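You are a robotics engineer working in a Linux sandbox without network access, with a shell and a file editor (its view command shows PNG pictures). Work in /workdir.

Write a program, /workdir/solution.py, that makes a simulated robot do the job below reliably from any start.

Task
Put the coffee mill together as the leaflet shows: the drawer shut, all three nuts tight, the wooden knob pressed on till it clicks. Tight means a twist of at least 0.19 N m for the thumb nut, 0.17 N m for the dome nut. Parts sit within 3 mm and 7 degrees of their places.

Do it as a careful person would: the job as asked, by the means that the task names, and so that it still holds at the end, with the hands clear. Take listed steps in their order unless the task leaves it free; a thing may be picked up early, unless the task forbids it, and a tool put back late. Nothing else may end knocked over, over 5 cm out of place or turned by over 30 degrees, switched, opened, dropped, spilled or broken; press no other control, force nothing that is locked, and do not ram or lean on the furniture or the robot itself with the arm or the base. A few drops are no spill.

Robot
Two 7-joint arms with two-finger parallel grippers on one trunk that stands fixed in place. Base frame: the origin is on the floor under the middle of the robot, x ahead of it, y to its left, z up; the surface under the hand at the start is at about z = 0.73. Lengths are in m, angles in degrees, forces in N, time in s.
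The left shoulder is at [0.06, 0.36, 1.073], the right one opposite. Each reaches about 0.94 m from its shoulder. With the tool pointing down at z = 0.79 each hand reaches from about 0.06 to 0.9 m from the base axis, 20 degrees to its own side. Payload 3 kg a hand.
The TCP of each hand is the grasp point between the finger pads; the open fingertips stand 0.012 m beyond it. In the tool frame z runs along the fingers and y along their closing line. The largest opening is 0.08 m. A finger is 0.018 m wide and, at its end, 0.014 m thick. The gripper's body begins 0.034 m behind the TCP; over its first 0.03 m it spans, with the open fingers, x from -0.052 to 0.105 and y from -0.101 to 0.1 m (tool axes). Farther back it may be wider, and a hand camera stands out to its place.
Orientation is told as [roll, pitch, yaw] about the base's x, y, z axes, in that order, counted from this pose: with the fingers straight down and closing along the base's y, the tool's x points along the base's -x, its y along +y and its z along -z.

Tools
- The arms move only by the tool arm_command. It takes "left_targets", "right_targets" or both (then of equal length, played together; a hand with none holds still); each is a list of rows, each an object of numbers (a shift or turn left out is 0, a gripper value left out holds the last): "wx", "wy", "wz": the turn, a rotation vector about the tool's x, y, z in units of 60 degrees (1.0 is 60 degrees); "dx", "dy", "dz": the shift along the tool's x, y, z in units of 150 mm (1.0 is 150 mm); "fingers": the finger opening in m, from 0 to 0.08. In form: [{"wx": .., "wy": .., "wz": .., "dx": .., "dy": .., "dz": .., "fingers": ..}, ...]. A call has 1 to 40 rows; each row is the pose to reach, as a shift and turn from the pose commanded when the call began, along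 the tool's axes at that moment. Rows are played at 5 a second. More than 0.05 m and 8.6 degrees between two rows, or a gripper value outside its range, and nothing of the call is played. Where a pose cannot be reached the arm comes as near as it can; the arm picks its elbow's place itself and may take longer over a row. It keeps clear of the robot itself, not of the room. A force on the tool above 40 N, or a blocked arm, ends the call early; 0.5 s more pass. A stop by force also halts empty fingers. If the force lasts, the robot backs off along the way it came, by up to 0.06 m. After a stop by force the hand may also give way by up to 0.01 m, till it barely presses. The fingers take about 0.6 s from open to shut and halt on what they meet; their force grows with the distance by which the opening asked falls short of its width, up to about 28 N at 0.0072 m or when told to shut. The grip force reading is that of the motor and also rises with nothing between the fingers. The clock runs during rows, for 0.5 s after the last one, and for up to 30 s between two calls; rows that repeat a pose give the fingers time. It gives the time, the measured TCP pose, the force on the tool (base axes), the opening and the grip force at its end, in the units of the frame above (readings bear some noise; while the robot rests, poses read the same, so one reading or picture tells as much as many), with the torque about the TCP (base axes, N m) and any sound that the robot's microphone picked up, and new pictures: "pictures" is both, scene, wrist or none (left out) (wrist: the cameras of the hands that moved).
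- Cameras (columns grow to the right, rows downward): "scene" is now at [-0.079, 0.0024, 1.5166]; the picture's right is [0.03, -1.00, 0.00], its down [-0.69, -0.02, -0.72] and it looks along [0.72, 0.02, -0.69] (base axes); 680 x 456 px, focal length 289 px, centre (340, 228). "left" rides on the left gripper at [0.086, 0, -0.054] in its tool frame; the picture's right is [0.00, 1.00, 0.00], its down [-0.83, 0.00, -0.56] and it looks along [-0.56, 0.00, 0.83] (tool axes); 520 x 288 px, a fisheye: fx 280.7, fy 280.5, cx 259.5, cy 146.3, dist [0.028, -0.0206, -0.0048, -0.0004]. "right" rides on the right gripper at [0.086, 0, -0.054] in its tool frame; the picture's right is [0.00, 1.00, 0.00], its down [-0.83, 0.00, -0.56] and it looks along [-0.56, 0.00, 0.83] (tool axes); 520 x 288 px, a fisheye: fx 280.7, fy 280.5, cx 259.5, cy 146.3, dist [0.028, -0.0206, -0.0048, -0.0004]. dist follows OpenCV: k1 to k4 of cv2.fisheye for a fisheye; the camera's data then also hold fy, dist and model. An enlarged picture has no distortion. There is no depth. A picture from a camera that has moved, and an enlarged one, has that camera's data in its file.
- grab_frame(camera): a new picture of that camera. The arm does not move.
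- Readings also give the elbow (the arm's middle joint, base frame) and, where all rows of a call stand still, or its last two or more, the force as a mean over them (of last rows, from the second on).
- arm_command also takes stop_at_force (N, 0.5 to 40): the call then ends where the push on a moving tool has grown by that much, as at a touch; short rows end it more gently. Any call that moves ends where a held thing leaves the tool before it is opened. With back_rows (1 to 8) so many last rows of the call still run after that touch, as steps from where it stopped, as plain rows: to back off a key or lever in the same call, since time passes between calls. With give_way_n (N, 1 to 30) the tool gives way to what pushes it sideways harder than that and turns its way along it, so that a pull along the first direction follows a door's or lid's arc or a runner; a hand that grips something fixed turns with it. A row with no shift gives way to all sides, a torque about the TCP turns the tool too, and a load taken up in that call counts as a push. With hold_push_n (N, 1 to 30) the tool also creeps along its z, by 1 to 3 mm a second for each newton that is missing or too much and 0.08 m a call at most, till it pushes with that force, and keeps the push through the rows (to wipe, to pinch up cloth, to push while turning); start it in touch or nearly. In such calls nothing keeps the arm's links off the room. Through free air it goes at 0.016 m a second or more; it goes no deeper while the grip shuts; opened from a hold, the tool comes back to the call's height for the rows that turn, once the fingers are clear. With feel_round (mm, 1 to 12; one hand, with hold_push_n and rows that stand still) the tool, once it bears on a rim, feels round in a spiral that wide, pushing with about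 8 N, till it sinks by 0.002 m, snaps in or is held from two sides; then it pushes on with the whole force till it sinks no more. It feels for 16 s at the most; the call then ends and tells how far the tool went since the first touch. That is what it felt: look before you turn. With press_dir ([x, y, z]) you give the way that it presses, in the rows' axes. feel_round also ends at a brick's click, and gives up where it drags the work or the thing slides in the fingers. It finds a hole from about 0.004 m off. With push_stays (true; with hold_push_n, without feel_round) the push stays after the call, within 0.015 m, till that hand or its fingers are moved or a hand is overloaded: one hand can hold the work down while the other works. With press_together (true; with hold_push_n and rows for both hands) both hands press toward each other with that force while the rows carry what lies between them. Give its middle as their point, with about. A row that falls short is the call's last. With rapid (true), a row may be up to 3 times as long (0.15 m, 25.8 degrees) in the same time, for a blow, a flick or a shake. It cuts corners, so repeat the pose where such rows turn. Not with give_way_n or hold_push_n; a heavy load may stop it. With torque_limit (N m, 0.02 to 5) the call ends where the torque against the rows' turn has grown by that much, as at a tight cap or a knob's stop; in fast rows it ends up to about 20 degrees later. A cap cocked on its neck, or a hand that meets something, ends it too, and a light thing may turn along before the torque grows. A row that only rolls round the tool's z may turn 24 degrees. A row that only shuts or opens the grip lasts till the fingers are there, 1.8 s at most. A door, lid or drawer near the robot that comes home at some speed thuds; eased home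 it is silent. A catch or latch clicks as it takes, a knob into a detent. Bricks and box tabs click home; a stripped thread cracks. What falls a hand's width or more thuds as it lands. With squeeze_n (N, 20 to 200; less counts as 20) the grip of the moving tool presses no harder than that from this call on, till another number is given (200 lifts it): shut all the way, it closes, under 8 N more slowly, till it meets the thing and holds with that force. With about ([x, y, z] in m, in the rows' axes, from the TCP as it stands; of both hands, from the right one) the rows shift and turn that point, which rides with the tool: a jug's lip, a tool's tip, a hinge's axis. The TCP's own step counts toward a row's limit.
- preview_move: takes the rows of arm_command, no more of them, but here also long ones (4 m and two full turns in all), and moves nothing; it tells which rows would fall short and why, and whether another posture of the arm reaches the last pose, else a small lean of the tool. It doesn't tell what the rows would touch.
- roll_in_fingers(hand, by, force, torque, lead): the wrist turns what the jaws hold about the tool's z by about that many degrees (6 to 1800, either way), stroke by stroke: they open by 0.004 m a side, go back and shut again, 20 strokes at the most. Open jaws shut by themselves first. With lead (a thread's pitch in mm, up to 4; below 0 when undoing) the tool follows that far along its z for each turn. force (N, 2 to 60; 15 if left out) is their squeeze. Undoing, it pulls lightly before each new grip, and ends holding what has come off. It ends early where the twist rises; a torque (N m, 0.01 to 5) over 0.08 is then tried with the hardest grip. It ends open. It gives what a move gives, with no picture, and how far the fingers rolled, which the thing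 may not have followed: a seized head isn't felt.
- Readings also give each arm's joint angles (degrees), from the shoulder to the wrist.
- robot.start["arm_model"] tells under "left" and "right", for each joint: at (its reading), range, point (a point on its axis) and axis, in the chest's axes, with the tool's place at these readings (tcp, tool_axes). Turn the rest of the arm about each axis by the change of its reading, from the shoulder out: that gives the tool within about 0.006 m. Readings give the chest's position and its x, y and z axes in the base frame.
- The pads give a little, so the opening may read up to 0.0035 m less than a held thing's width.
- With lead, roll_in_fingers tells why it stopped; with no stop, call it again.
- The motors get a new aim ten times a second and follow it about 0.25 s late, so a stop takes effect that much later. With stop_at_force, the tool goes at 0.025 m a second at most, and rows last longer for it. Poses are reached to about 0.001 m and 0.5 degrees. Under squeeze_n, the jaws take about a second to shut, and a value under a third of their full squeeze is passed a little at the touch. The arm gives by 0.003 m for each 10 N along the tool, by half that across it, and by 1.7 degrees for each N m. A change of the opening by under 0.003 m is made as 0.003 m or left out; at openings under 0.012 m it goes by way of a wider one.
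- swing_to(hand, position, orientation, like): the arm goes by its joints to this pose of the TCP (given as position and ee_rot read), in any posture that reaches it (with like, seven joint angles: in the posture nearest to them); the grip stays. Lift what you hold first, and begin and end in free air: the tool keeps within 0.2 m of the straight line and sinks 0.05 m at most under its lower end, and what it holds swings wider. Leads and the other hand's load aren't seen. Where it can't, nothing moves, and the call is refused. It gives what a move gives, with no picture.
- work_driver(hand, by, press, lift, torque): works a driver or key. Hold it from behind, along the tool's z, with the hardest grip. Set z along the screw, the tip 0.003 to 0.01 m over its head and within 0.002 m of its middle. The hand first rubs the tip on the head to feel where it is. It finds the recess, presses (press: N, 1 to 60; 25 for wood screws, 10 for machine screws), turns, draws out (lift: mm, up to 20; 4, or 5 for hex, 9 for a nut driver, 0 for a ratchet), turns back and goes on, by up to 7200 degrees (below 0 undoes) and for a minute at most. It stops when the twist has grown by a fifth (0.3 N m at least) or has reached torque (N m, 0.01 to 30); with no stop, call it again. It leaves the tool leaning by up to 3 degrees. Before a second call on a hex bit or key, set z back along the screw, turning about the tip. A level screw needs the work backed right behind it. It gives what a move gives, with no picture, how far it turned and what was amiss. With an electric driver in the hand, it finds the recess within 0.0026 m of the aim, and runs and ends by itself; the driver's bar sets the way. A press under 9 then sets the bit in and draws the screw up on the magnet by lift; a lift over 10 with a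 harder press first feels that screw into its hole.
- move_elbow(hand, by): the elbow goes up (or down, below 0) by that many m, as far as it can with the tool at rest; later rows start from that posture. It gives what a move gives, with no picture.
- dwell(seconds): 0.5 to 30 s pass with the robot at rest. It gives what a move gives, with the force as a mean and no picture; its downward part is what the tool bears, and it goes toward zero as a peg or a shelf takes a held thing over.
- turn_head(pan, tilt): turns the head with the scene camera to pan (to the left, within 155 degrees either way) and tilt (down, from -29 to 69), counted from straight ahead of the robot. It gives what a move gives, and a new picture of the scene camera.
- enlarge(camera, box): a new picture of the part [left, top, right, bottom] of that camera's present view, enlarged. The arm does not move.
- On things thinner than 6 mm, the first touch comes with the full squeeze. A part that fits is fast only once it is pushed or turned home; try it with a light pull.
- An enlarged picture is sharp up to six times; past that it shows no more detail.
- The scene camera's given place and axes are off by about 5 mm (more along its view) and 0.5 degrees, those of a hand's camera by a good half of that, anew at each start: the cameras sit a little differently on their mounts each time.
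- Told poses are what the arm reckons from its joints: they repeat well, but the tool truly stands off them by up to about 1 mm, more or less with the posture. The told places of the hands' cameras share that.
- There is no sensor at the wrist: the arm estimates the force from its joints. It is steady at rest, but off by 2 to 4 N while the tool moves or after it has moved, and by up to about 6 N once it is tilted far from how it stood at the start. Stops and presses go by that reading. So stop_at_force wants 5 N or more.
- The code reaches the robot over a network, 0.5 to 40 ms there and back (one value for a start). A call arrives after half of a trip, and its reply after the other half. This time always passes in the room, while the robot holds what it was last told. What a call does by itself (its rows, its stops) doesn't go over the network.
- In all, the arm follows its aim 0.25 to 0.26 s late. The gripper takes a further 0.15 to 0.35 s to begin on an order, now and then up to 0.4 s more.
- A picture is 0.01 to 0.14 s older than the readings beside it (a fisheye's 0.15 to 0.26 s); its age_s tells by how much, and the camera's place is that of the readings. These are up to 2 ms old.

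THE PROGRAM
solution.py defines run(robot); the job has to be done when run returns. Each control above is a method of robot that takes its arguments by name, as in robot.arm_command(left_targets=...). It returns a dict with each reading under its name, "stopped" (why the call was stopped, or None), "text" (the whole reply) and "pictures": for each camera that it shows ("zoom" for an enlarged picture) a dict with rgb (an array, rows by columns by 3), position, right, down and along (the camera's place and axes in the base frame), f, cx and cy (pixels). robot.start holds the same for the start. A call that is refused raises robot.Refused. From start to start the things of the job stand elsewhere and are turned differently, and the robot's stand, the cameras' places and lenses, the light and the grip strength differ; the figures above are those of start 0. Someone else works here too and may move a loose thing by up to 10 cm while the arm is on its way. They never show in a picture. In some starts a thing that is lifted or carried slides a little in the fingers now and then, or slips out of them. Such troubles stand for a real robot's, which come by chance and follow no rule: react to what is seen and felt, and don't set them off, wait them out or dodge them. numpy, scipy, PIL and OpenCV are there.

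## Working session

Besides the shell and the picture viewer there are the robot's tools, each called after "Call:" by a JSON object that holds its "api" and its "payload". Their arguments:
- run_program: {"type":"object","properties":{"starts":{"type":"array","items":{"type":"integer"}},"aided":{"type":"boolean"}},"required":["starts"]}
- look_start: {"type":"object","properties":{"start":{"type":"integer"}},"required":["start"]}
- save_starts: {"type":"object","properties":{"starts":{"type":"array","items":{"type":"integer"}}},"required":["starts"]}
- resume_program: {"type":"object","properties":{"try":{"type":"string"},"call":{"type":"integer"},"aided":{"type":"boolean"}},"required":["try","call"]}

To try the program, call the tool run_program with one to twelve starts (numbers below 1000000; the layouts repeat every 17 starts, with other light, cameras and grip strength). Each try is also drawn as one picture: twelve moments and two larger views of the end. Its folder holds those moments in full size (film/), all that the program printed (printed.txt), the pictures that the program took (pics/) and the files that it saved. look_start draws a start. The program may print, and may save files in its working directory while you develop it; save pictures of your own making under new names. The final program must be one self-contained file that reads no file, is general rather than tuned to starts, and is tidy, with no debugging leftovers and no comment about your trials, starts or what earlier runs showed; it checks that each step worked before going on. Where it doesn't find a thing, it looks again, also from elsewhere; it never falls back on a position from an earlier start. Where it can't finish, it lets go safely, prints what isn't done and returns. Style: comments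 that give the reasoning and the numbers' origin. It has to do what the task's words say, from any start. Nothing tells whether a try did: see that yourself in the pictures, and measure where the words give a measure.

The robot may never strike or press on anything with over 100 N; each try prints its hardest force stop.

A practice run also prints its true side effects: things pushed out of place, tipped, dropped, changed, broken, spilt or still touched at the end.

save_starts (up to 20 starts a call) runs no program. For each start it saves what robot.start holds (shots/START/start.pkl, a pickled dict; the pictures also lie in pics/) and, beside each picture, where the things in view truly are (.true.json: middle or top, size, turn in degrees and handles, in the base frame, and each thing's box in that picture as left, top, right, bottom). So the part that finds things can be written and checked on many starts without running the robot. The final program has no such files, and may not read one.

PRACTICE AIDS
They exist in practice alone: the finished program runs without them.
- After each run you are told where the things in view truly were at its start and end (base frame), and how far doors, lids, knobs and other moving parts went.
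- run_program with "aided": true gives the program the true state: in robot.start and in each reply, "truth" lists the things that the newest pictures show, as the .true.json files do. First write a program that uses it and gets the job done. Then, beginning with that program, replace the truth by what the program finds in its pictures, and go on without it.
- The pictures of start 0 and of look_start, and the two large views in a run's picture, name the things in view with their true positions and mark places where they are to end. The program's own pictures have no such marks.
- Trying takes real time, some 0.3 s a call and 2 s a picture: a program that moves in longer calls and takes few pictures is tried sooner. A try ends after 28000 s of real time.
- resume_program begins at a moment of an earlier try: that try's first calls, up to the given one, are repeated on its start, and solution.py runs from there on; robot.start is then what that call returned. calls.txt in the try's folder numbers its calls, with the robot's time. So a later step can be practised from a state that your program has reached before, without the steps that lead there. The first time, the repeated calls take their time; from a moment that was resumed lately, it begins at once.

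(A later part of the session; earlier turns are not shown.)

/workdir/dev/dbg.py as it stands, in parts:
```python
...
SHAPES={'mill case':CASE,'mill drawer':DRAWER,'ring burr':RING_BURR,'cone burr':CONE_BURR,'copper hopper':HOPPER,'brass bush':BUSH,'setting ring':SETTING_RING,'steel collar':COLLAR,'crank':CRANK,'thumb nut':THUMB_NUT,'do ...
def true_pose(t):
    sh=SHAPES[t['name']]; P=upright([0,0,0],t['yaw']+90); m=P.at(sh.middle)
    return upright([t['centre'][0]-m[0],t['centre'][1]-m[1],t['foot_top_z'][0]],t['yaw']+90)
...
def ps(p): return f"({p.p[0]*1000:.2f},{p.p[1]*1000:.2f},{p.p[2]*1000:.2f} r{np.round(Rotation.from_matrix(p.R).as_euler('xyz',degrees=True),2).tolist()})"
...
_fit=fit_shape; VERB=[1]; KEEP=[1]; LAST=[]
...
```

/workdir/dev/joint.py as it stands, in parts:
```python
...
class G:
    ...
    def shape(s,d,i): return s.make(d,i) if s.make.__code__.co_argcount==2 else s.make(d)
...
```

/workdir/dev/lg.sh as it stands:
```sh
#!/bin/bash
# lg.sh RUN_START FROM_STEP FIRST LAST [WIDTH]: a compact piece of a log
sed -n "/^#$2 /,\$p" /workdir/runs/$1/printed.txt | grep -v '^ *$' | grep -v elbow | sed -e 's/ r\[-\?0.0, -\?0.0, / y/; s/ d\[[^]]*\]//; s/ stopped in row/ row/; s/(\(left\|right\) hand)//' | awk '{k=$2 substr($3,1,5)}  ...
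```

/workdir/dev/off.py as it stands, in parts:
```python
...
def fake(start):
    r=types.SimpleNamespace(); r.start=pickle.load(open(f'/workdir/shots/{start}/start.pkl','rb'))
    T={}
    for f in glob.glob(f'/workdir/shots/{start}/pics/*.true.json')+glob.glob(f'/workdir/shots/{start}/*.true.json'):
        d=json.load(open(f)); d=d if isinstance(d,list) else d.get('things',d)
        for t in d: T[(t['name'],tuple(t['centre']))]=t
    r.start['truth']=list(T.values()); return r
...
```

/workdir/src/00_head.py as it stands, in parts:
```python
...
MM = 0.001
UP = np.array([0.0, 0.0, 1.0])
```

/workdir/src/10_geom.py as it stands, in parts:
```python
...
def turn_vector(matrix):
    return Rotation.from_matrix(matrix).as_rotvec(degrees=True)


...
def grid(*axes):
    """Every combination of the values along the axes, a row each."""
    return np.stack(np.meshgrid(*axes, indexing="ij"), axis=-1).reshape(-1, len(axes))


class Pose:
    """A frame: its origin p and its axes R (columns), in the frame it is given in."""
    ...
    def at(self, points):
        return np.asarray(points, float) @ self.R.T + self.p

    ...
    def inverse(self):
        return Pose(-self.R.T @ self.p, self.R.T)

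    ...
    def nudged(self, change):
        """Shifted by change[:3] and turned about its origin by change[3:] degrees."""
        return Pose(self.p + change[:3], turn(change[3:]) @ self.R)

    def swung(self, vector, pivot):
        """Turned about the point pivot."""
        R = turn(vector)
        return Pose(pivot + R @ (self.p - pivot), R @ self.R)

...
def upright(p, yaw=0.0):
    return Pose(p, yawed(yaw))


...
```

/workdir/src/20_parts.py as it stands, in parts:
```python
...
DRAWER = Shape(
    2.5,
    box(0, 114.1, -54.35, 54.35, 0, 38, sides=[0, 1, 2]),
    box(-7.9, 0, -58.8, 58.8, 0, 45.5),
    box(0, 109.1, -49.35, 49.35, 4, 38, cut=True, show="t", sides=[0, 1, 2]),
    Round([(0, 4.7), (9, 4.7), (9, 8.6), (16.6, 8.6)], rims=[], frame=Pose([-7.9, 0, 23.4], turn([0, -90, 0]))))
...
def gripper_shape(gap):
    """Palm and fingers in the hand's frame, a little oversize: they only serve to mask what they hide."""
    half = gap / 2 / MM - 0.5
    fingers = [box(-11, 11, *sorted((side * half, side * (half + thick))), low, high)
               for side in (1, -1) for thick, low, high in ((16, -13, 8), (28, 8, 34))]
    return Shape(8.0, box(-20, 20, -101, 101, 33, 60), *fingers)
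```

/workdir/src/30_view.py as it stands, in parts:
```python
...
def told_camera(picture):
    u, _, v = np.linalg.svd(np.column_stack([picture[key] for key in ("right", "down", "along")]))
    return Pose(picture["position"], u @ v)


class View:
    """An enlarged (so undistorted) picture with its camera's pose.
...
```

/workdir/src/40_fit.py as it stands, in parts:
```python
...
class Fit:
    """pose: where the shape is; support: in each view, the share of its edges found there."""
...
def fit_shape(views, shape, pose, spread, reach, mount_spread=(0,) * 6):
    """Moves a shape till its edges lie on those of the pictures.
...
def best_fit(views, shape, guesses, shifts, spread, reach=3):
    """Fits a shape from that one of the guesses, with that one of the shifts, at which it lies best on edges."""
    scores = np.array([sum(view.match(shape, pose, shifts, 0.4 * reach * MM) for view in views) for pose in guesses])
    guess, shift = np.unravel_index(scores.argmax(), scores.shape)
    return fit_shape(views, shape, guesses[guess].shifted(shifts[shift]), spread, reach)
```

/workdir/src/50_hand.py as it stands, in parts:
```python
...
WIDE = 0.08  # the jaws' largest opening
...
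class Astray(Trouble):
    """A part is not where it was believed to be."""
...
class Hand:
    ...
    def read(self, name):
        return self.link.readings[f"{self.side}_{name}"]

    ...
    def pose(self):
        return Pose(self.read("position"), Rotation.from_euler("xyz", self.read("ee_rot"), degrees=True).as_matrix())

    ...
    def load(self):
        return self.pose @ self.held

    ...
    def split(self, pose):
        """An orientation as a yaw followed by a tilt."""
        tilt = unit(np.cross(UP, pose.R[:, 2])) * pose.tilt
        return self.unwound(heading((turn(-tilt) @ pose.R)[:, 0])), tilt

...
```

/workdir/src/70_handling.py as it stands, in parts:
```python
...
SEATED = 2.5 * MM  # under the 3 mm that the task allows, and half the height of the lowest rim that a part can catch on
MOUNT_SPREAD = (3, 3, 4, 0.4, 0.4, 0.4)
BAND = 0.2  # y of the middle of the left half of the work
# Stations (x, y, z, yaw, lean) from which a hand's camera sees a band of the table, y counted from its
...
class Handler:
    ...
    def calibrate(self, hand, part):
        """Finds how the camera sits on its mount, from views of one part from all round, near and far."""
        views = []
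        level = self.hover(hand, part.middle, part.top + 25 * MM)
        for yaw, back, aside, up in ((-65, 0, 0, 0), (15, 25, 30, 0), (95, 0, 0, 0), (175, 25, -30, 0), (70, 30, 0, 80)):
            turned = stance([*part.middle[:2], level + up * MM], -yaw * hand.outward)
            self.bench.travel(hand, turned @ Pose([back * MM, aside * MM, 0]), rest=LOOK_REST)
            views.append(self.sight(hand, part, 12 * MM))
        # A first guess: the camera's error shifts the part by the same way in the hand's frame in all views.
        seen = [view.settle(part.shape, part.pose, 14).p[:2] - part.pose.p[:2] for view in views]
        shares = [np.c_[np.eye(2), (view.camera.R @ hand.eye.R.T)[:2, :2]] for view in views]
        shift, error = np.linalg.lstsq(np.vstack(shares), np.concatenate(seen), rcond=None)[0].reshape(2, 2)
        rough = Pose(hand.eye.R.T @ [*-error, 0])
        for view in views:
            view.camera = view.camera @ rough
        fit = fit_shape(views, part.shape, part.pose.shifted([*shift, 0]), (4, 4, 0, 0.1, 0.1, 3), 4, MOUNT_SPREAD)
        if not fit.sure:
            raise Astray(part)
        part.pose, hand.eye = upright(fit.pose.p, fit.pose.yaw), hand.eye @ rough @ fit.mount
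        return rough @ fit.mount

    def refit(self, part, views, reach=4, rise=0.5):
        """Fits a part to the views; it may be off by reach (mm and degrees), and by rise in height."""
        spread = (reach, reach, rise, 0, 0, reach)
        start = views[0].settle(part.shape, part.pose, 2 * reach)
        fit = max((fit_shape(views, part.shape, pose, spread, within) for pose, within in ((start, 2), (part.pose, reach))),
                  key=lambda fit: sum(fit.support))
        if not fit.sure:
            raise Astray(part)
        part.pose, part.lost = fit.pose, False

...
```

View /workdir/pics/sheet.png

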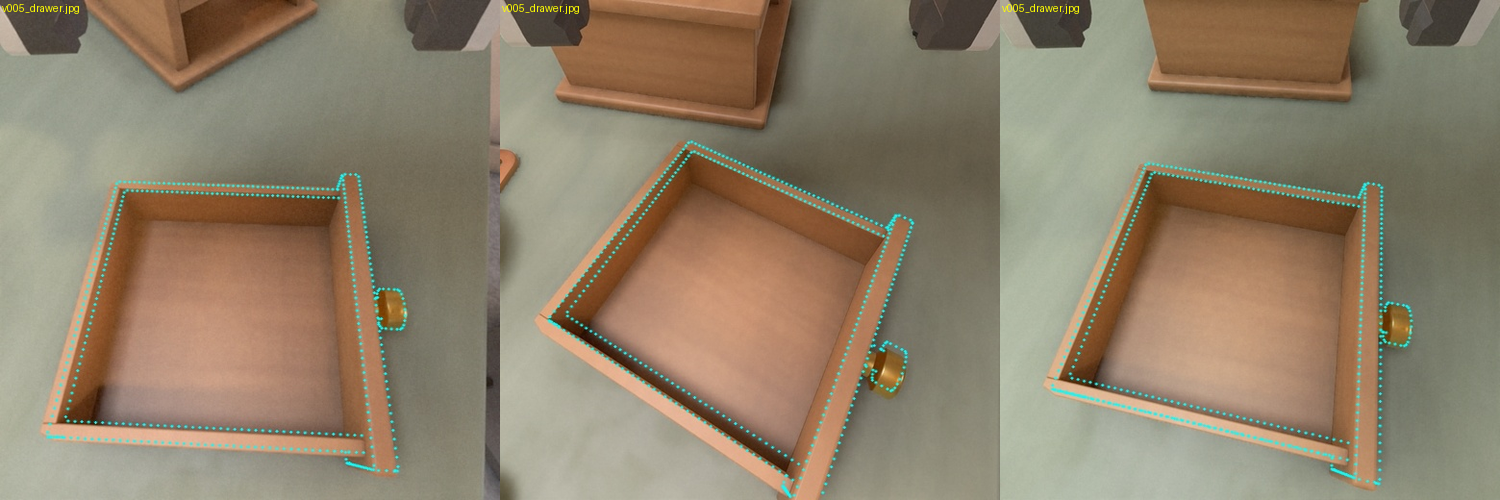

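```bash
cd /workdir; ls shots; python3 - <<'E'
import json,glob,collections
for s in range(17):
    T={}
    for f in glob.glob(f'/workdir/shots/{s}/pics/*.true.json')+glob.glob(f'/workdir/shots/{s}/*.true.json'):
        d=json.load(open(f)); d=d if isinstance(d,list) else d.get('things',d)
        for t in d: T[t['name']]=t
    print(s,[(n.split()[-1][:4],[round(1000*x) for x in T[n]['size']]) for n in ('mill case','mill drawer','copper hopper','crank','cone burr') if n in T])
E
ls runs/044_start8/pics | head -40; cat runs/044_start8/calls.txt | head -40
```

```text
0
1
10
11
12
13
14
15
16
2
3
4
5
6
7
8
9
0 [('case', [148, 148, 101]), ('draw', [118, 140, 46]), ('hopp', [163, 78, 47]), ('cran', [112, 22, 26]), ('burr', [30, 30, 114])]
1 [('case', [148, 148, 101]), ('draw', [118, 140, 46]), ('hopp', [163, 78, 47]), ('cran', [112, 22, 26]), ('burr', [30, 30, 114])]
2 [('case', [148, 148, 101]), ('draw', [118, 140, 46]), ('hopp', [163, 78, 47]), ('cran', [112, 22, 26]), ('burr', [30, 30, 114])]
3 [('case', [148, 148, 101]), ('draw', [118, 140, 46]), ('hopp', [163, 78, 47]), ('cran', [112, 22, 26]), ('burr', [30, 30, 114])]
4 [('case', [148, 148, 101]), ('draw', [118, 140, 46]), ('hopp', [163, 78, 47]), ('cran', [112, 22, 26]), ('burr', [30, 30, 114])]
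5 [('case', [148, 148, 101]), ('draw', [118, 140, 46]), ('hopp', [163, 78, 47]), ('cran', [112, 22, 26]), ('burr', [30, 30, 114])]
6 [('case', [148, 148, 101]), ('draw', [118, 140, 46]), ('hopp', [163, 78, 47]), ('cran', [112, 22, 26]), ('burr', [30, 30, 114])]
7 [('case', [148, 148, 101]), ('draw', [118, 140, 46]), ('hopp', [163, 78, 47]), ('cran', [112, 22, 26]), ('burr', [30, 30, 114])]
8 [('case', [148, 148, 101]), ('draw', [118, 140, 46]), ('hopp', [163, 78, 47]), ('cran', [112, 22, 26]), ('burr', [30, 30, 114])]
9 [('case', [148, 148, 101]), ('draw', [118, 140, 46]), ('hopp', [163, 78, 47]), ('cran', [112, 22, 26]), ('burr', [30, 30, 114])]
10 [('case', [148, 148, 101]), ('draw', [118, 140, 46]), ('hopp', [163, 78, 47]), ('cran', [112, 22, 26]), ('burr', [30, 30, 114])]
11 [('case', [148, 148, 101]), ('draw', [118, 140, 46]), ('hopp', [163, 78, 47]), ('cran', [112, 22, 26]), ('burr', [30, 30, 114])]
12 [('case', [148, 148, 101]), ('draw', [118, 140, 46]), ('hopp', [163, 78, 47]), ('cran', [112, 22, 26]), ('burr', [30, 30, 114])]
13 [('case', [148, 148, 101]), ('draw', [118, 140, 46]), ('hopp', [163, 78, 47]), ('cran', [112, 22, 26]), ('burr', [30, 30, 114])]
14 [('case', [148, 148, 101]), ('draw', [118, 140, 46]), ('hopp', [163, 78, 47]), ('cran', [112, 22, 26]), ('burr', [30, 30, 114])]
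15 [('case', [148, 148, 101]), ('draw', [118, 140, 46]), ('hopp', [163, 78, 47]), ('cran', [112, 22, 26]), ('burr', [30, 30, 114])]
16 [('case', [148, 148, 101]), ('draw', [118, 140, 46]), ('hopp', [163, 78, 47]), ('cran', [112, 22, 26]), ('burr', [30, 30, 114])]
000_left.json
000_left.png
000_right.json
000_right.png
000_scene.json
000_scene.png
002_zoom.json
002_zoom.png
003_zoom.json
003_zoom.png
004_zoom.json
004_zoom.png
005_zoom.json
005_zoom.png
008_zoom.json
008_zoom.png
009_zoom.json
009_zoom.png
010_zoom.json
010_zoom.png
011_zoom.json
011_zoom.png
014_zoom.json
014_zoom.png
015_zoom.json
015_zoom.png
016_zoom.json
016_zoom.png
017_zoom.json
017_zoom.png
020_zoom.json
020_zoom.png
021_zoom.json
021_zoom.png
022_zoom.json
022_zoom.png
023_zoom.json
023_zoom.png
029_zoom.json
029_zoom.png
1 3.8 s arm_command
2 3.8 s enlarge
3 3.9 s enlarge
4 4.0 s enlarge
5 4.0 s enlarge
6 8.3 s arm_command
7 8.3 s enlarge
8 8.4 s enlarge
9 8.4 s enlarge
10 8.5 s enlarge
11 9.7 s arm_command
12 11.8 s arm_command
13 11.9 s enlarge
14 11.9 s enlarge
15 12.0 s enlarge
16 12.1 s enlarge
17 16.2 s arm_command
18 16.3 s enlarge
19 16.3 s enlarge
20 16.4 s enlarge
21 16.4 s enlarge
22 49.6 s arm_command
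23 58.2 s arm_command
24 59.1 s arm_command
25 59.1 s enlarge
26 62.7 s arm_command
27 62.8 s enlarge
28 66.3 s arm_command
29 66.4 s enlarge
30 67.4 s move_elbow
31 71.0 s arm_command
32 71.0 s enlarge
33 72.0 s arm_command
34 73.0 s move_elbow
35 77.1 s arm_command
36 77.2 s enlarge
37 78.2 s enlarge
38 79.4 s arm_command
39 80.5 s arm_command
40 81.7 s arm_command
```

```bash
cd /workdir; cat > dev/c1.py <<'E'
exec(open('/workdir/dev/off.py').read()); VERB[0]=0
def views_of(run,first=16,n=5,side='left'):
    fs=sorted(glob.glob(f'/workdir/runs/{run}/pics/*_zoom.json'))[first:first+n]; out=[]
    s=int(run.split('start')[1]); st=pickle.load(open(f'/workdir/shots/{s}/start.pkl','rb'))
    hp=Pose(st[side+'_position']); eye=hp.inverse()@told_camera(st['pictures'][side])
    for f in fs:
        j=json.load(open(f)); j['rgb']=cv2.imread(f[:-4]+'png')[...,::-1].copy(); cam=told_camera(j)
        out.append(View(j,cam,[(gripper_shape(WIDE),cam@eye.inverse())]))
    return out,eye,fake(s).start['truth']
if __name__=='__main__':
  for run in sys.argv[1:]:
    V,eye,T=views_of(run); tp=true_pose([t for t in T if t['name']=='mill drawer'][0]); print(run,ps(tp))
    for v in V:
        f=best_fit([v],DRAWER,[tp],grid(*[np.arange(-8,9,1.)]*3)*MM,(3,3,3,1,1,1),2)
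        print('  ',np.round((f.pose.p-tp.p)*1000,1),'in cam',np.round((f.pose.p-tp.p)@v.camera.R*1000,1),np.round(turn_vector(f.pose.R@tp.R.T),2),np.round(f.support,2))
    for z in (-8,-4,0,4,8):
        cams=[v.camera for v in V]
        for v in V: v.camera=v.camera@Pose([0,0,z*MM])
        f=_fit(V,DRAWER,tp,(4,4,0,.1,.1,3),4,MOUNT_SPREAD); print('  z0',z,ps(f.pose),np.round(f.support,2),ps(f.mount))
        for v,c in zip(V,cams): v.camera=c
E
OMP_NUM_THREADS=1 python3 dev/c1.py 044_start8 044_start11 044_start13
```

```text
044_start8 (602.16,178.90,730.00 r[0.0, 0.0, 17.0])
   [-2.5 -4.4  6.9] in cam [ 0.4 -0.3 -8.5] [-0.1  -0.44  0.57] [0.83]
   [-3.6  1.2  7.4] in cam [ 0.2  1.  -8.3] [-0.26  0.02  0.49] [0.85]
   [1.9 3.8 6.6] in cam [ 1.6  0.4 -7.7] [-0.03  0.14  0.56] [0.87]
   [ 0.5 -2.4  7. ] in cam [ 2.4  3.7 -5.9] [-0.09  0.15  0.55] [0.64]
   [-1.1  3.4  7. ] in cam [ 0.1  1.  -7.8] [-0.22  0.13  0.6 ] [0.94]
  z0 -8 (603.59,179.58,730.00 r[0.01, 0.0, 17.78]) [0.39 0.25 0.39 0.49 0.49] (0.92,-0.70,-0.92 r[0.03, 0.02, 0.01])
  z0 -4 (602.45,177.89,730.00 r[0.01, -0.01, 17.41]) [0.33 0.51 0.59 0.71 0.32] (-0.59,-2.76,5.55 r[0.25, 0.28, 0.33])
  z0 0 (600.49,178.61,730.00 r[0.01, 0.01, 17.71]) [0.39 0.61 0.75 0.73 0.3 ] (-0.69,0.85,3.75 r[0.22, 0.08, -0.07])
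  z0 4 (602.39,178.66,730.00 r[-0.01, -0.01, 17.02]) [0.83 0.87 0.7  0.84 0.93] (-0.96,0.14,4.43 r[0.15, 0.03, 0.68])
  z0 8 (602.39,178.66,730.00 r[-0.0, -0.01, 17.02]) [0.83 0.87 0.7  0.83 0.93] (-0.97,0.14,0.43 r[0.15, 0.03, 0.68])
044_start11 (607.64,140.23,730.00 r[0.0, 0.0, -8.0])
   [-1.7 -3.9  8.5] in cam [-0.1  1.3 -9.4] [ 0.43  0.24 -0.01] [0.9]
   [-3.4  1.7  7.9] in cam [ 0.8  1.4 -8.7] [ 0.5  -0.43 -0.01] [0.96]
   [2.3 3.5 7.8] in cam [ 2.   1.3 -8.5] [-0.27 -0.27 -0.07] [0.9]
   [ 0.4 -0.3  8.7] in cam [ 0.3  4.6 -7.4] [-0.13  0.07  0.03] [0.79]
   [1.4 3.7 7.9] in cam [ 2.6  1.9 -8.2] [-0.02 -0.46 -0.03] [0.88]
  z0 -8 (609.11,138.90,730.00 r[0.0, -0.0, -7.95]) [0.35 0.5  0.31 0.41 0.66] (0.27,0.37,0.42 r[0.1, -0.1, -0.11])
  z0 -4 (607.29,140.33,730.00 r[0.01, -0.01, -8.04]) [0.36 0.21 0.43 0.73 0.53] (1.41,-2.25,4.45 r[-0.04, -0.13, -0.07])
  z0 0 (606.68,140.75,730.00 r[-0.0, -0.01, -7.7]) [0.38 0.7  0.77 0.87 0.2 ] (-0.64,-0.32,4.73 r[0.04, -0.06, -0.39])
  z0 4 (606.68,140.74,730.00 r[-0.0, -0.01, -7.7]) [0.38 0.7  0.77 0.87 0.2 ] (-0.65,-0.34,0.74 r[0.03, -0.05, -0.39])
  z0 8 (608.68,139.69,730.00 r[0.01, -0.01, -7.95]) [0.9  0.56 0.9  0.87 0.93] (-0.22,-0.60,1.17 r[0.21, -0.29, -0.28])
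044_start13 (627.64,183.77,730.00 r[0.0, 0.0, 8.0])
   [ 0.1 -1.5  5.8] in cam [-0.7  2.2 -5.5] [ 0.07 -0.38  0.44] [0.91]
   [-0.3  0.1  6.6] in cam [-0.   3.5 -5.7] [0.05 0.07 0.49] [0.84]
   [1.8 0.9 6.2] in cam [ 1.7  2.7 -5.7] [-0.16  0.19  0.44] [0.9]
   [ 2.8 -1.2  6.1] in cam [ 1.5  1.2 -6.5] [-0.47 -0.06  0.51] [0.86]
   [0.5 1.1 6.3] in cam [ 0.9  2.9 -5.7] [0.16 0.15 0.57] [0.95]
  z0 -8 (626.77,182.71,730.00 r[-0.01, -0.0, 8.21]) [0.53 0.27 0.25 0.25 0.62] (0.14,0.05,6.42 r[0.33, 0.06, 0.13])
  z0 -4 (627.02,182.94,730.00 r[0.02, -0.02, 8.67]) [0.68 0.47 0.72 0.62 0.35] (0.05,-0.94,5.62 r[0.24, 0.08, -0.07])
  z0 0 (628.67,183.17,730.00 r[0.01, -0.01, 8.46]) [0.92 0.84 0.79 0.83 0.94] (-0.80,-2.46,6.21 r[-0.08, 0.11, 0.19])
  z0 4 (628.66,183.17,730.00 r[0.01, -0.01, 8.46]) [0.92 0.84 0.79 0.83 0.94] (-0.80,-2.47,2.22 r[-0.08, 0.11, 0.19])
  z0 8 (628.66,183.16,730.00 r[0.01, -0.01, 8.47]) [0.92 0.84 0.78 0.84 0.94] (-0.81,-2.47,-1.77 r[-0.08, 0.11, 0.19])
```

```bash
cd /workdir; python3 - <<'E'
def sub(f,a,b):
    s=open(f).read(); assert s.count(a)==1,(f,a,s.count(a)); open(f,'w').write(s.replace(a,b))
s=open('src/70_handling.py').read()
a=s.index("        # A first guess: the camera's error"); b=s.index("    def refit(")
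s=s[:a]+'''        fit = fit_mount(views, part.shape, part.pose)
        if not fit.sure:
            raise Astray(part)
        part.pose, hand.eye = upright(fit.pose.p, fit.pose.yaw), hand.eye @ fit.mount
        return fit.mount

'''+s[b:]
s=s.replace("MOUNT_SPREAD = (3, 3, 4, 0.4, 0.4, 0.4)\n","")
open('src/70_handling.py','w').write(s)
s=open('src/40_fit.py').read()
s+='''

def fit_mount(views, shape, pose):
    """Fits a shape that stands on the table, and with it the camera's place on its mount, which may be 10 mm off."""
    steps = np.arange(-18, 19, 2) * MM
    guesses = [pose.swung(UP * angle, pose.at(shape.middle)) for angle in ([0] if shape.round else [-2, 0, 2])]
    fits = [best_fit([view], shape, guesses, grid(steps, steps, steps), (3, 3, 3, 0, 0, 2), 4) for view in views]
    # The shape's own error is the same in all views in the base's axes, the camera's in the camera's.
    shares = np.array([np.c_[np.eye(3)[:, :2], view.camera.R] for view in views])
    shifts = np.array([fit.pose.p - pose.p for fit in fits])
    trust = np.array([fit.support for fit in fits]) ** 2
    for _ in range(5):
        errors = np.linalg.lstsq(np.vstack(shares * trust[..., None]), np.concatenate(shifts * trust), rcond=None)[0]
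        trust = 1 / np.hypot(1, np.linalg.norm(shares @ errors - shifts, axis=1, keepdims=True) / MM)
    rough = Pose(-errors[2:])
    for view in views:
        view.camera = view.camera @ rough
    start = upright(pose.p + [*errors[:2], 0], fits[trust.argmax()].pose.yaw)
    fit = fit_shape(views, shape, start, (4, 4, 0, 0.1, 0.1, 3), 3, (3, 3, 4, 0.4, 0.4, 0.4))
    return Fit(fit.pose, fit.support, rough @ fit.mount)
'''
open('src/40_fit.py','w').write(s)
E
cat > dev/c2.py <<'E'
__name__='x'; exec(open('/workdir/dev/c1.py').read())
rng=np.random.default_rng(0)
for run in sys.argv[1:]:
  for side,first,name in (('left',16,'mill drawer'),('right',21,'ring burr')):
    if side=='right' and int(run.split('start')[1]) in (8,11,13): continue
    for k in range(4):
        V,eye,T=views_of(run,first,5,side); tp=true_pose([t for t in T if t['name']==name][0])
        off=Pose().nudged(np.r_[rng.normal(size=3)*[2.5,2.5,4]*MM,rng.normal(size=3)*.3]*(k>0))
        for v in V: v.camera=v.camera@off
        t0=time.process_time()
        f=fit_mount(V,SHAPES[name],tp.nudged(np.r_[rng.uniform(-7,7,2)*MM,0,0,0,rng.uniform(-2,2)]))
        print(run,name[:5],np.round((f.pose.p-tp.p)*1000,1)[:2],np.round(f.support,2),ps(off@f.mount),f'{time.process_time()-t0:.1f}s')
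import resource; print('MB',resource.getrusage(0).ru_maxrss//1024)
E
OMP_NUM_THREADS=1 python3 dev/c2.py 044_start8 044_start11 044_start13 044_start1 044_start9 040_start12
```

```text
044_start8 mill  [ 0.2 -0.3] [0.83 0.86 0.7  0.83 0.93] (-1.00,0.13,8.43 r[0.15, 0.05, 0.67]) 2.5s
044_start8 mill  [ 0.3 -0.4] [0.8  0.86 0.7  0.83 0.92] (-1.13,-0.08,8.43 r[0.07, 0.13, 0.53]) 2.4s
044_start8 mill  [ 0.2 -0.2] [0.83 0.88 0.7  0.83 0.93] (-0.84,0.23,8.43 r[0.18, -0.04, 0.73]) 2.5s
044_start8 mill  [ 0.2 -0.3] [0.83 0.87 0.7  0.84 0.93] (-0.98,0.08,8.43 r[0.13, 0.04, 0.67]) 2.5s
044_start11 mill  [ 1.  -0.6] [0.9  0.55 0.9  0.87 0.93] (-0.29,-0.61,9.17 r[0.2, -0.27, -0.29]) 2.4s
044_start11 mill  [ 1.  -0.6] [0.91 0.62 0.9  0.86 0.93] (-0.51,-0.41,9.21 r[0.28, -0.17, -0.35]) 2.2s
044_start11 mill  [ 1.  -0.5] [0.9  0.55 0.9  0.88 0.93] (-0.08,-0.52,9.17 r[0.24, -0.35, -0.31]) 2.8s
044_start11 mill  [ 1.  -0.6] [0.91 0.6  0.9  0.85 0.94] (-0.49,-0.44,9.19 r[0.26, -0.18, -0.32]) 2.4s
044_start13 mill  [ 1.  -0.6] [0.92 0.84 0.78 0.84 0.94] (-0.83,-2.49,6.23 r[-0.09, 0.12, 0.18]) 2.4s
044_start13 mill  [ 1.  -0.6] [0.92 0.84 0.78 0.83 0.95] (-0.92,-2.57,6.22 r[-0.13, 0.16, 0.2]) 2.2s
044_start13 mill  [ 1.  -0.5] [0.92 0.84 0.78 0.83 0.95] (-0.76,-2.56,6.21 r[-0.12, 0.09, 0.26]) 2.1s
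044_start13 mill  [ 0.9 -0.5] [0.92 0.84 0.79 0.83 0.95] (-0.31,-2.56,6.20 r[-0.12, -0.09, 0.34]) 2.3s
044_start1 mill  [ 0.4 -1.1] [0.89 0.86 0.89 0.81 0.92] (0.73,-3.16,-1.42 r[-0.1, 0.07, 0.13]) 2.3s
044_start1 mill  [ 0.4 -1.1] [0.89 0.86 0.89 0.81 0.91] (0.58,-3.10,-1.40 r[-0.08, 0.14, 0.1]) 2.2s
044_start1 mill  [ 0.4 -1. ] [0.89 0.86 0.89 0.8  0.93] (0.96,-3.23,-1.45 r[-0.14, -0.03, 0.21]) 2.2s
044_start1 mill  [ 0.5 -1.2] [0.88 0.85 0.89 0.81 0.94] (0.44,-3.46,-1.40 r[-0.22, 0.21, 0.09]) 2.1s
044_start1 ring  [-1.   0.7] [0.94 0.98 0.86 0.94 0.71] (-0.39,0.82,-0.88 r[-0.02, -0.05, 0.29]) 1.3s
044_start1 ring  [-1.   0.7] [0.94 0.98 0.86 0.94 0.74] (-0.41,0.83,-0.88 r[-0.02, -0.04, 0.27]) 1.3s
044_start1 ring  [-1.   0.7] [0.93 0.98 0.86 0.94 0.74] (-0.45,0.80,-0.88 r[-0.03, -0.03, 0.26]) 1.4s
044_start1 ring  [-1.   0.7] [0.93 0.98 0.86 0.94 0.76] (-0.41,0.85,-0.87 r[-0.01, -0.04, 0.27]) 1.4s
044_start9 mill  [0.6 0.3] [0.87 0.86 0.89 0.82 0.95] (1.11,-1.68,4.33 r[0.03, -0.38, -0.15]) 2.8s
044_start9 mill  [0.5 0.3] [0.87 0.87 0.88 0.81 0.95] (1.11,-1.61,4.34 r[0.06, -0.38, -0.17]) 2.5s
044_start9 mill  [0.5 0.5] [0.86 0.86 0.89 0.83 0.95] (1.46,-1.71,4.32 r[0.02, -0.54, -0.02]) 2.7s
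044_start9 mill  [0.6 0.2] [0.86 0.86 0.89 0.81 0.95] (0.76,-1.72,4.33 r[0.0, -0.23, -0.22]) 2.3s
044_start9 ring  [-0.5  0.2] [0.96 0.91 0.72 0.95 0.68] (0.68,-1.55,4.61 r[-0.25, 0.01, -0.1]) 1.4s
044_start9 ring  [-0.5  0.2] [0.96 0.91 0.72 0.95 0.66] (0.72,-1.51,4.60 r[-0.24, -0.0, -0.11]) 1.3s
044_start9 ring  [-0.5  0.2] [0.95 0.91 0.71 0.96 0.64] (0.81,-1.57,4.60 r[-0.26, -0.03, -0.11]) 1.4s
044_start9 ring  [-0.5  0.2] [0.95 0.9  0.71 0.95 0.69] (0.64,-1.51,4.62 r[-0.23, 0.03, -0.11]) 1.5s
040_start12 mill  [0.2 0. ] [0.93 0.9  0.86 0.91 0.88] (0.02,-0.92,-1.21 r[0.01, -0.01, -0.1]) 2.3s
040_start12 mill  [0.2 0. ] [0.93 0.89 0.85 0.91 0.91] (0.19,-1.04,-1.20 r[-0.03, -0.06, -0.09]) 2.4s
040_start12 mill  [0.2 0. ] [0.93 0.9  0.82 0.9  0.87] (0.23,-0.86,-1.20 r[0.04, -0.07, -0.17]) 2.5s
040_start12 mill  [0.2 0. ] [0.92 0.89 0.86 0.9  0.87] (0.15,-0.88,-1.21 r[0.03, -0.05, -0.1]) 2.4s
040_start12 ring  [0.6 0.2] [0.9  0.9  0.91 0.96 0.79] (-2.68,2.90,1.80 r[-0.27, -0.08, -0.37]) 1.5s
040_start12 ring  [0.6 0.2] [0.89 0.91 0.91 0.96 0.76] (-2.73,2.85,1.80 r[-0.29, -0.06, -0.37]) 1.5s
040_start12 ring  [0.6 0.2] [0.89 0.89 0.9  0.94 0.8 ] (-2.71,2.88,1.80 r[-0.28, -0.07, -0.39]) 1.6s
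040_start12 ring  [0.6 0.2] [0.89 0.91 0.89 0.95 0.78] (-2.74,2.93,1.81 r[-0.26, -0.05, -0.4]) 1.4s
MB 270
```

```bash
cd /workdir; dev/lg.sh 044_start1 13 1 24 330; echo; dev/lg.sh 044_start2 7 1 40
```

```text
#13 tightening the dome nut
  take dome nut right t1163 (910.91,-349.89,747.03 r[0.0, 46.0, -149.32])
  STOP r t1173 (940.70,-402.20,939.60 r[0.7, 45.2, -149.0]) F[0.9, -0.9, -2.5] T[0.15, 0.03, 0.07] gap 0.0401 0.2 row 28 : the arm was blocked; the commanded pose is now the measured one
  MISS r t1173 (940.70,-402.20,939.60 r[0.7, 45.2, -149.0]) err [-0.83, -0.71, 116.6] [-0.83, 0.44, -0.18] F[0.9, -0.9, -2.5] T[0.15, 0.03, 0.07] gap 0.0401 0.2 row 28 : the arm was blocked; the commanded pose is now the measured one
   joints [-36.9, 80.1, 65.5, 56.6, -47.6, 33.2, -208.6] clock: 1173.4 left_position: [0.4795, 0.3295, 1.0003] left_ee_rot: [-0.1, -0.3, -0.1] left_contact_force: [0.4, -0.3, 0.8] left_ft_torque: [-0.07, 0.15, -0.05] left_finger_gap: 0.0396 left_grasp_force
Trying again: a hand did not get where it was sent.
  RECOVER t1173 call 670
  STOP r t1178 (941.30,-401.60,947.70 r[0.6, 45.3, -149.1]) F[0.7, -2.5, -1.8] T[0.14, -0.07, 0.15] gap 0.0401 0.1 row 3 : the arm was blocked; the commanded pose is now the measured one
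  take dome nut right t1178 (910.91,-349.89,747.03 r[0.0, 46.0, -149.32])
  STOP r t1181 (940.80,-398.60,943.00 r[0.1, 45.9, -149.2]) F[3.3, -3.5, -1.6] T[0.3, 0.13, 0.23] gap 0.0401 0.0 row 3 : the arm was blocked (forearm on something outside); the commanded pose is now the measured one
  MISS r t1181 (940.80,-398.60,943.00 r[0.1, 45.9, -149.2]) err [-0.73, 2.89, 120.0] [-0.11, 0.05, 0.05] F[3.3, -3.5, -1.6] T[0.3, 0.13, 0.23] gap 0.0401 0.0 row 3 : the arm was blocked (forearm on something outside); the commanded pose is now the measured one
   joints [-37.1, 80.0, 65.9, 57.1, -47.2, 32.8, -208.7] clock: 1180.8 left_position: [0.4794, 0.3297, 1.0008] left_ee_rot: [-0.1, -0.3, -0.1] left_contact_force: [1.4, 0.5, 1.7] left_ft_torque: [-0.2, 0.27, -0.25] left_finger_gap: 0.0396 left_grasp_force: 
Trying again: a hand did not get where it was sent.
  RECOVER t1181 call 678
  STOP r t1185 (940.90,-397.90,950.80 r[0.3, 45.9, -149.2]) F[1.2, -1.8, 0.9] T[0.04, 0.14, 0.04] gap 0.0401 0.1 row 3 : the arm was blocked (forearm on something outside); the commanded pose is now the measured one
  take dome nut right t1185 (910.91,-349.89,747.03 r[0.0, 46.0, -149.32])
  STOP r t1189 (940.30,-386.90,946.90 r[0.3, 46.0, -149.1]) F[-0.2, -1.7, -1.9] T[0.04, -0.16, -0.01] gap 0.0401 0.0 row 3 : the arm was blocked; the commanded pose is now the measured one
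  MISS r t1189 (940.30,-386.90,946.90 r[0.3, 46.0, -149.1]) err [-1.23, 14.59, 123.9] [-0.18, -0.11, 0.0] F[-0.2, -1.7, -1.9] T[0.04, -0.16, -0.01] gap 0.0401 0.0 row 3 : the arm was blocked; the commanded pose is now the measured one
   joints [-36.6, 79.1, 65.3, 58.2, -47.4, 32.0, -207.2] clock: 1188.9 left_position: [0.479, 0.3294, 1.0009] left_ee_rot: [-0.1, -0.3, -0.1] left_contact_force: [-0.6, 1.4, 2.2] left_ft_torque: [-0.13, 0.08, -0.06] left_finger_gap: 0.0396 left_grasp_force:
Trying again: a hand did not get where it was sent.
  RECOVER t1189 call 686
  take dome nut right t1193 (910.91,-349.89,747.03 r[0.0, 46.0, -149.32])
  STOP r t1197 (941.60,-397.90,959.70 r[0.2, 46.0, -149.1]) F[0.4, -2.6, 0.5] T[0.2, 0.07, 0.19] gap 0.0401 0.1 row 4 : the arm was blocked; the commanded pose is now the measured one
  MISS r t1197 (941.60,-397.90,959.70 r[0.2, 46.0, -149.1]) err [0.07, 3.59, 136.7] [-0.12, -0.07, 0.08] F[0.4, -2.6, 0.5] T[0.2, 0.07, 0.19] gap 0.0401 0.1 row 4 : the arm was blocked; the commanded pose is now the measured one

#7 tightening the near thumb nut
  fit[51] case (653.16,98.83,729.50 y-0.18]) sup[0.79, 0.91]
  take thumb nut left t450 (703.83,343.93,749.00 y-31.43])
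  fit[53] thumb (704.31,344.78,729.81 y0.0]) sup[0.88, 0.85]
Trying again: the thumb nut was not where it should be.
  RECOVER t471 call 290
   T thumb nut [0.6, 0.258, 0.741] yaw -34.0 tilt 0 [0.73, 0.752]
   T thumb nut [0.704, 0.344, 0.741] yaw 32.0 tilt 0 [0.73, 0.752]
  survey t485 []
  fit[59] case (653.02,98.68,729.25 y-0.23]) sup[0.86, 0.97]
  take thumb nut left t497 (704.19,344.07,749.00 y-31.42])
  fit[61] thumb (704.59,344.28,729.89 y-0.0]) sup[0.88, 0.94]
  taken gap 0.0236 26.1
  fit[64] case (654.03,98.82,729.60 y-0.23]) sup[0.77]
  load[65] thumb nut seen d [-0.15, 0.15, 0.52] [-0.41, -0.06, -0.01] [0.83, 0.86] across 0.55   gap 0.0236
  STOP l t526 (602.40,149.40,844.90 r[-0.3, 0.1, 0.0]) F[-0.8, 0.8, 1.7] T[-0.18, -0.02, -0.02] gap 0.0236 25.8 row 3 : the force on the tool changed by as much as was asked; the commanded p
  lowered thumb nut: 0.14 above, F [-0.8, 0.8, 1.7]
  fit[66] case (652.78,99.04,729.07 y-0.02]) sup[0.85, 0.98]
  fit[68] thumb (602.64,149.21,825.87 y0.0]) sup[0.88]
  gauge 0.15 yaw -0 gap 30.6 Tz -0.1 nut -33 z 0.821 case 0.0 sup 0.63
  roll 80.0 None
  gauge 0.15 yaw 0 gap 30.8 Tz -0.2 nut -113 z 0.821 case 0.0 sup 0.77
  roll 80.0 None
  gauge 0.23 yaw -0 gap 30.8 Tz -0.16 nut 167 z 0.821 case 0.0 sup 0.71
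  roll 80.0 None
  gauge 0.22 yaw -0 gap 30.8 Tz 0.03 nut 87 z 0.82 case 0.0 sup 0.58
  roll 80.0 None
  gauge 0.43 yaw -0 gap 30.8 Tz -0.1 nut 7 z 0.82 case -1.0 sup 0.72
  roll 42.0 the twist at the wrist rose to the torque asked for
  gauge 0.41 yaw -0 gap 30.8 Tz -0.11 nut -34 z 0.82 case -1.0 sup 0.80
  gauge 0.36 yaw -0 gap 23.6 Tz -0.18 nut -34 z 0.82 case -1.0 sup 0.78
  gauge 0.39 yaw -4 gap 23.6 Tz -0.05 nut -34 z 0.82 case -1.0 sup 0.68
  gauge 0.36 yaw -10 gap 23.6 Tz 0.02 nut -35 z 0.82 case -1.0 sup 0.64
  gauge 0.38 yaw -19 gap 23.6 Tz 0.05 nut -39 z 0.82 case -1.0 sup 0.62
  gauge 0.40 yaw -32 gap 23.6 Tz 0.11 nut -39 z 0.82 case -1.0 sup 0.64
  gauge 0.46 yaw -50 gap 23.6 Tz -0.01 nut -41 z 0.82 case -1.0 sup 0.83
  gauge 0.44 yaw -0 gap 30.6 Tz -0.08 nut -41 z 0.82 case -1.0 sup 0.75
  roll 31.0 the twist at the wrist rose to the torque asked for
  gauge 0.45 yaw -0 gap 30.8 Tz 0.01 nut -41 z 0.82 case -1.0 sup 0.79
  gauge 0.43 yaw -0 gap 23.6 Tz -0.08 nut -41 z 0.82 case -1.0 sup 0.79
```

```bash
cd /workdir; python3 - <<'E'
import pickle
st=pickle.load(open('shots/1/start.pkl','rb'))
for s in ('left','right'): print(s,[(j['at'],j['range']) for j in st['arm_model'][s]['joints']] if 'joints' in st['arm_model'][s] else st['arm_model'][s])
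E
grep elbow runs/044_start1/printed.txt | tail -5; sed -n '/^#7 /,/RECOVER/p' runs/044_start2/printed.txt | cut -c1-200; dev/lg.sh 044_start2 7 41 70; cat dev/p1.py
```

```text
left {'at': [18.1, 4.6, 4.79, 108.43, -0.46, 66.95, 23.07], 'range': [[-164.0, 164.0], [-99.0, 99.0], [-164.0, 164.0], [6.0, 174.0], [-164.0, 164.0], [-33.0, 179.0], [-209.0, 119.0]], 'point': [[0.06, 0.36, 0.0], [0.06, 0.36, 0.0], [0.0841, 0.3521, 0.315], [0.1598, 0.3201, 0.3084], [0.515, 0.1697, 0.2342], [0.515, 0.1697, 0.2342], [0.5961, 0.1353, 0.1273]], 'axis': [[0.0, 0.0, -1.0], [0.3107, 0.9505, 0.0], [-0.0762, 0.0249, -0.9968], [0.3888, 0.9213, -0.0067], [-0.847, 0.3603, 0.3909], [0.3917, 0.9201, 0.0007], [-0.0009, -0.0004, 1.0]], 'slides': [False, False, False, False, False, False, False], 'tcp': [0.5962, 0.1353, 0.0273], 'tool_axes': [[-1.0, -0.0002, -0.0009], [-0.0002, 1.0, 0.0004], [0.0009, 0.0004, -1.0]]}
right {'at': [5.65, -27.76, 6.53, 148.94, 3.58, 58.77, 9.56], 'range': [[-164.0, 164.0], [-99.0, 99.0], [-164.0, 164.0], [6.0, 174.0], [-164.0, 164.0], [-33.0, 179.0], [-209.0, 119.0]], 'point': [[0.06, -0.36, 0.0], [0.06, -0.36, 0.0], [-0.0865, -0.3745, 0.2796], [-0.0152, -0.358, 0.3178], [0.3497, -0.2912, 0.1888], [0.3497, -0.2912, 0.1888], [0.4364, -0.2766, 0.0817]], 'axis': [[0.0, 0.0, 1.0], [-0.0984, 0.9951, 0.0], [-0.4635, -0.0458, 0.8849], [-0.1979, 0.9788, -0.0529], [0.8427, 0.1423, -0.5193], [-0.1663, 0.9861, 0.0004], [-0.001, 0.0002, -1.0]], 'slides': [False, False, False, False, False, False, False], 'tcp': [0.4363, -0.2765, -0.0183], 'tool_axes': [[-1.0, -0.0002, 0.001], [-0.0002, 1.0, 0.0002], [-0.001, 0.0002, -1.0]]}
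  elbow right [0.36, -0.49, 1.11] -> [0.36, -0.49, 1.12] 0.8s
  elbow right [0.36, -0.49, 1.1] -> [0.36, -0.49, 1.1] 0.8s
  elbow right [0.36, -0.49, 1.11] -> [0.36, -0.49, 1.11] 0.8s
  elbow right [0.36, -0.49, 1.1] -> [0.36, -0.49, 1.1] 0.8s
  elbow right [0.36, -0.49, 1.09] -> [0.36, -0.49, 1.09] 0.8s
#7 tightening the near thumb nut
  fit[51] case (653.16,98.83,729.50 r[0.0, 0.0, -0.18]) d[1.64, 0.43, 0.35] sup[0.79, 0.91]
  fit[52] case (653.16,98.83,729.49 r[0.0, 0.0, -0.18]) d[0.65, 0.43, 0.35] sup[0.79, 0.91]
  take thumb nut left t450 (703.83,343.93,749.00 r[0.0, 0.0, -31.43])
  elbow left [0.32, 0.29, 1.25] -> [0.33, 0.31, 1.26] 1.0s
  fit[53] thumb (704.31,344.78,729.81 r[0.0, 0.0, 0.0]) d[0.49, -0.14, -0.19] sup[0.88, 0.85]
  fit[54] thumb (704.31,344.78,729.81 r[0.0, 0.0, 0.0]) d[0.49, 0.85, -0.19] sup[0.88, 0.85]
  fit[55] thumb (704.05,345.18,730.51 r[0.0, 0.0, 0.0]) d[-0.26, 0.4, 0.69] sup[0.95]
Trying again: the thumb nut was not where it should be.
  RECOVER t471 call 290
  gauge 0.43 yaw -4 gap 23.6 Tz 0.09 nut -41 z 0.82 case -1.0 sup 0.67
  gauge 1.01 yaw -10 gap 23.6 Tz -0.07 nut -41 z 0.82 case -1.0 sup 0.70
  gauge 0.44 yaw -19 gap 23.6 Tz 0.17 nut -42 z 0.82 case -1.0 sup 0.64
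  gauge 0.45 yaw -32 gap 23.6 Tz 0.01 nut -42 z 0.82 case -1.0 sup 0.68
  gauge 0.50 yaw -50 gap 23.6 Tz -0.06 nut -42 z 0.82 case -1.0 sup 0.81
  gauge 0.46 yaw -0 gap 30.6 Tz -0.1 nut -42 z 0.82 case -1.0 sup 0.76
  roll 16.0 the twist at the wrist rose to the torque asked for
  gauge 0.47 yaw 0 gap 30.8 Tz -0.11 nut -42 z 0.82 case -1.0 sup 0.78
  gauge 0.46 yaw -0 gap 23.6 Tz -0.03 nut -42 z 0.82 case -1.0 sup 0.78
  gauge 0.47 yaw -4 gap 23.6 Tz 0.06 nut -42 z 0.82 case -1.0 sup 0.71
  gauge 0.45 yaw -10 gap 23.6 Tz -0.08 nut -43 z 0.82 case -1.0 sup 0.64
  gauge 0.48 yaw -19 gap 23.6 Tz -0.08 nut -43 z 0.82 case -1.0 sup 0.67
  gauge 0.43 yaw -32 gap 23.6 Tz -0.18 nut -43 z 0.82 case -1.0 sup 0.66
  gauge 0.52 yaw -50 gap 23.6 Tz -0.09 nut -43 z 0.82 case -1.0 sup 0.78
  gauge 0.51 yaw -0 gap 30.8 Tz -0.11 nut -43 z 0.82 case -1.0 sup 0.64
  fit[74] thumb (602.02,149.50,820.05 y-0.0]) sup[0.89]
   T thumb nut [0.6, 0.258, 0.741] yaw -34.0 tilt 0 [0.73, 0.752]
   T thumb nut [0.602, 0.15, 0.831] yaw 47.0 tilt 0 [0.82, 0.842]
   T mill case [0.651, 0.099, 0.78] yaw -1.0 tilt 0 [0.73, 0.831]
== state 7 call 446 t 772.6 cpu 142
#8 tightening the far thumb nut
  fit[75] case (651.38,98.87,729.24 y-0.73]) sup[0.85, 0.94]
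  take thumb nut left t780 (600.46,256.87,749.00 y-55.8])
  fit[77] thumb (600.68,257.40,729.61 y-0.0]) sup[0.96, 0.89]
  taken gap 0.0235 25.6
  fit[80] case (651.06,98.65,729.42 y-0.81]) sup[0.97]
  load[81] thumb nut seen d [0.22, 0.37, 0.04] [0.35, -1.34, 0.03] [0.78, 0.86] across 0.48   gap 0.0235
  lowered thumb nut: 0.57 above, F [-2.4, 1.0, 6.2]
  fit[82] case (650.68,100.07,729.25 y-0.82]) sup[0.87, 0.98]
  fit[84] thumb (700.24,49.55,825.91 y0.0]) sup[0.82]
exec(open('/workdir/dev/off.py').read())
import collections
def layout(s):
    out,T=pickle.load(open(glob.glob(f'/workdir/runs/02[56]_start{s}/survey.pkl')[0],'rb')); return T
class Sim(Job):
    log=[]
    def take(self,part,grip):
        h=grip.hand; part.held=True; h.part,h.grip,h.held=part,grip,grip.pose.inverse(); g=part.pose@grip.pose
        self.log.append((part.name,h.side[0],round(h.split(g)[0]),round(g.tilt)))
    def set_down(self,hand,pose):
        hand.part.pose=pose; hand.part.held=False; hand.part=None; self.log.append(('->',np.round(pose.p[:2],2).tolist(),round(pose.yaw)))
def setup(s):
    r=fake(0); r.start['truth']=layout(s); J=Sim(r); from_truth(J); B=J.bench
    a,b=B.thumb_nuts
    if a.place.p[1]<b.place.p[1]: a.place,b.place=b.place,a.place
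    return J
def order(J):
    B=J.bench; L,R=J.left,J.right
    return [(B.ring_burr,R,(0,0,69,0)),(B.cone_burr,R,(0,0,63,0)),(B.hopper,L,(0,0,85,45)),(B.thumb_nuts[0],L,(-50,50,90,0)),(B.thumb_nuts[1],R,(50,-50,90,0)),
      (B.bush,R,(0,0,127,0)),(B.setting_ring,R,(0,0,140,0)),(B.collar,R,(0,0,148,0)),(B.crank,R,(0,0,159,0)),(B.dome_nut,R,(0,0,167,0)),(B.knob,R,(0,-92,168,0))]
def snapshot(J): return [(p.base,p.place,p.held) for p in J.bench.parts]
def restore(J,S):
    for p,(a,b,c) in zip(J.bench.parts,S): p.base,p.place,p.held=a,b,c
    for h in J.hands: h.part=None
def shifted(J,part,rng):
    while True:
        a,r=rng.uniform(0,6.283),rng.uniform(.05,.1); P=part.pose.shifted([r*np.cos(a),r*np.sin(a),0]); H=P.at(part.shape.hull)
        if H[:,0].min()>.55 and H[:,0].max()<.94 and P.p[1]>-.42 and apart(part.shape,P,J.bench.things(part))>.015: return P
if __name__=='__main__':
  N=int(sys.argv[1]); rng=np.random.default_rng(1); bad=collections.Counter(); tot=collections.Counter()
  for s in map(int,sys.argv[2:]):
    J=setup(s); B=J.bench; t0=time.process_time(); J.log.clear()
    J.place_case(); B.case.done=True; J.left.part=None; B.drawer.held=False; B.drawer.rest_on(B.case,J.seat(*DRAWER_SEAT))
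    base=[x for x in J.log if x[0] not in('drawer',)]; fails=[]; t1=time.process_time()-t0
    for part,hand,seat in order(J):
        S=snapshot(J)
        for k in range(N):
            part.pose=P=shifted(J,part,rng); tot[part.name]+=1
            try: J.fetch(part,[hand])
            except Trouble as e:
                bad[part.name]+=1; th=B.things(part)
                why='reach' if not any(find_grips(h,part,P,[],False) for h in J.hands) else 'mill' if not any(find_grips(h,part,P,[(q.shape,q.pose) for q in B.standing(part) if q.base or q is B.case],False) for h in J.hands) else 'parts' if not any(find_grips(h,part,P,th,False) for h in J.hands) else 'spot'
                fails.append(f"{part.name.split()[-2:][0]}({P.p[0]:.2f},{P.p[1]:.2f}){why}")
            restore(J,S)
        J.log.clear()
        try: J.fetch(part,[hand])
        except Trouble as e: print('!!',e)
        if len(J.log)>1: base+=J.log[:-1]
        hand.part=None; part.held=False; part.rest_on(B.case,J.seat(*seat))
    print(s,f'{t1:.0f}s {time.process_time()-t0:.0f}s',' '.join(str(x[0])+str(x[1:]).replace(' ','').replace("'",'') for x in base),'\n   F',' '.join(fails),flush=True)
  print({k:f'{bad[k]}/{tot[k]}' for k in tot})
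```

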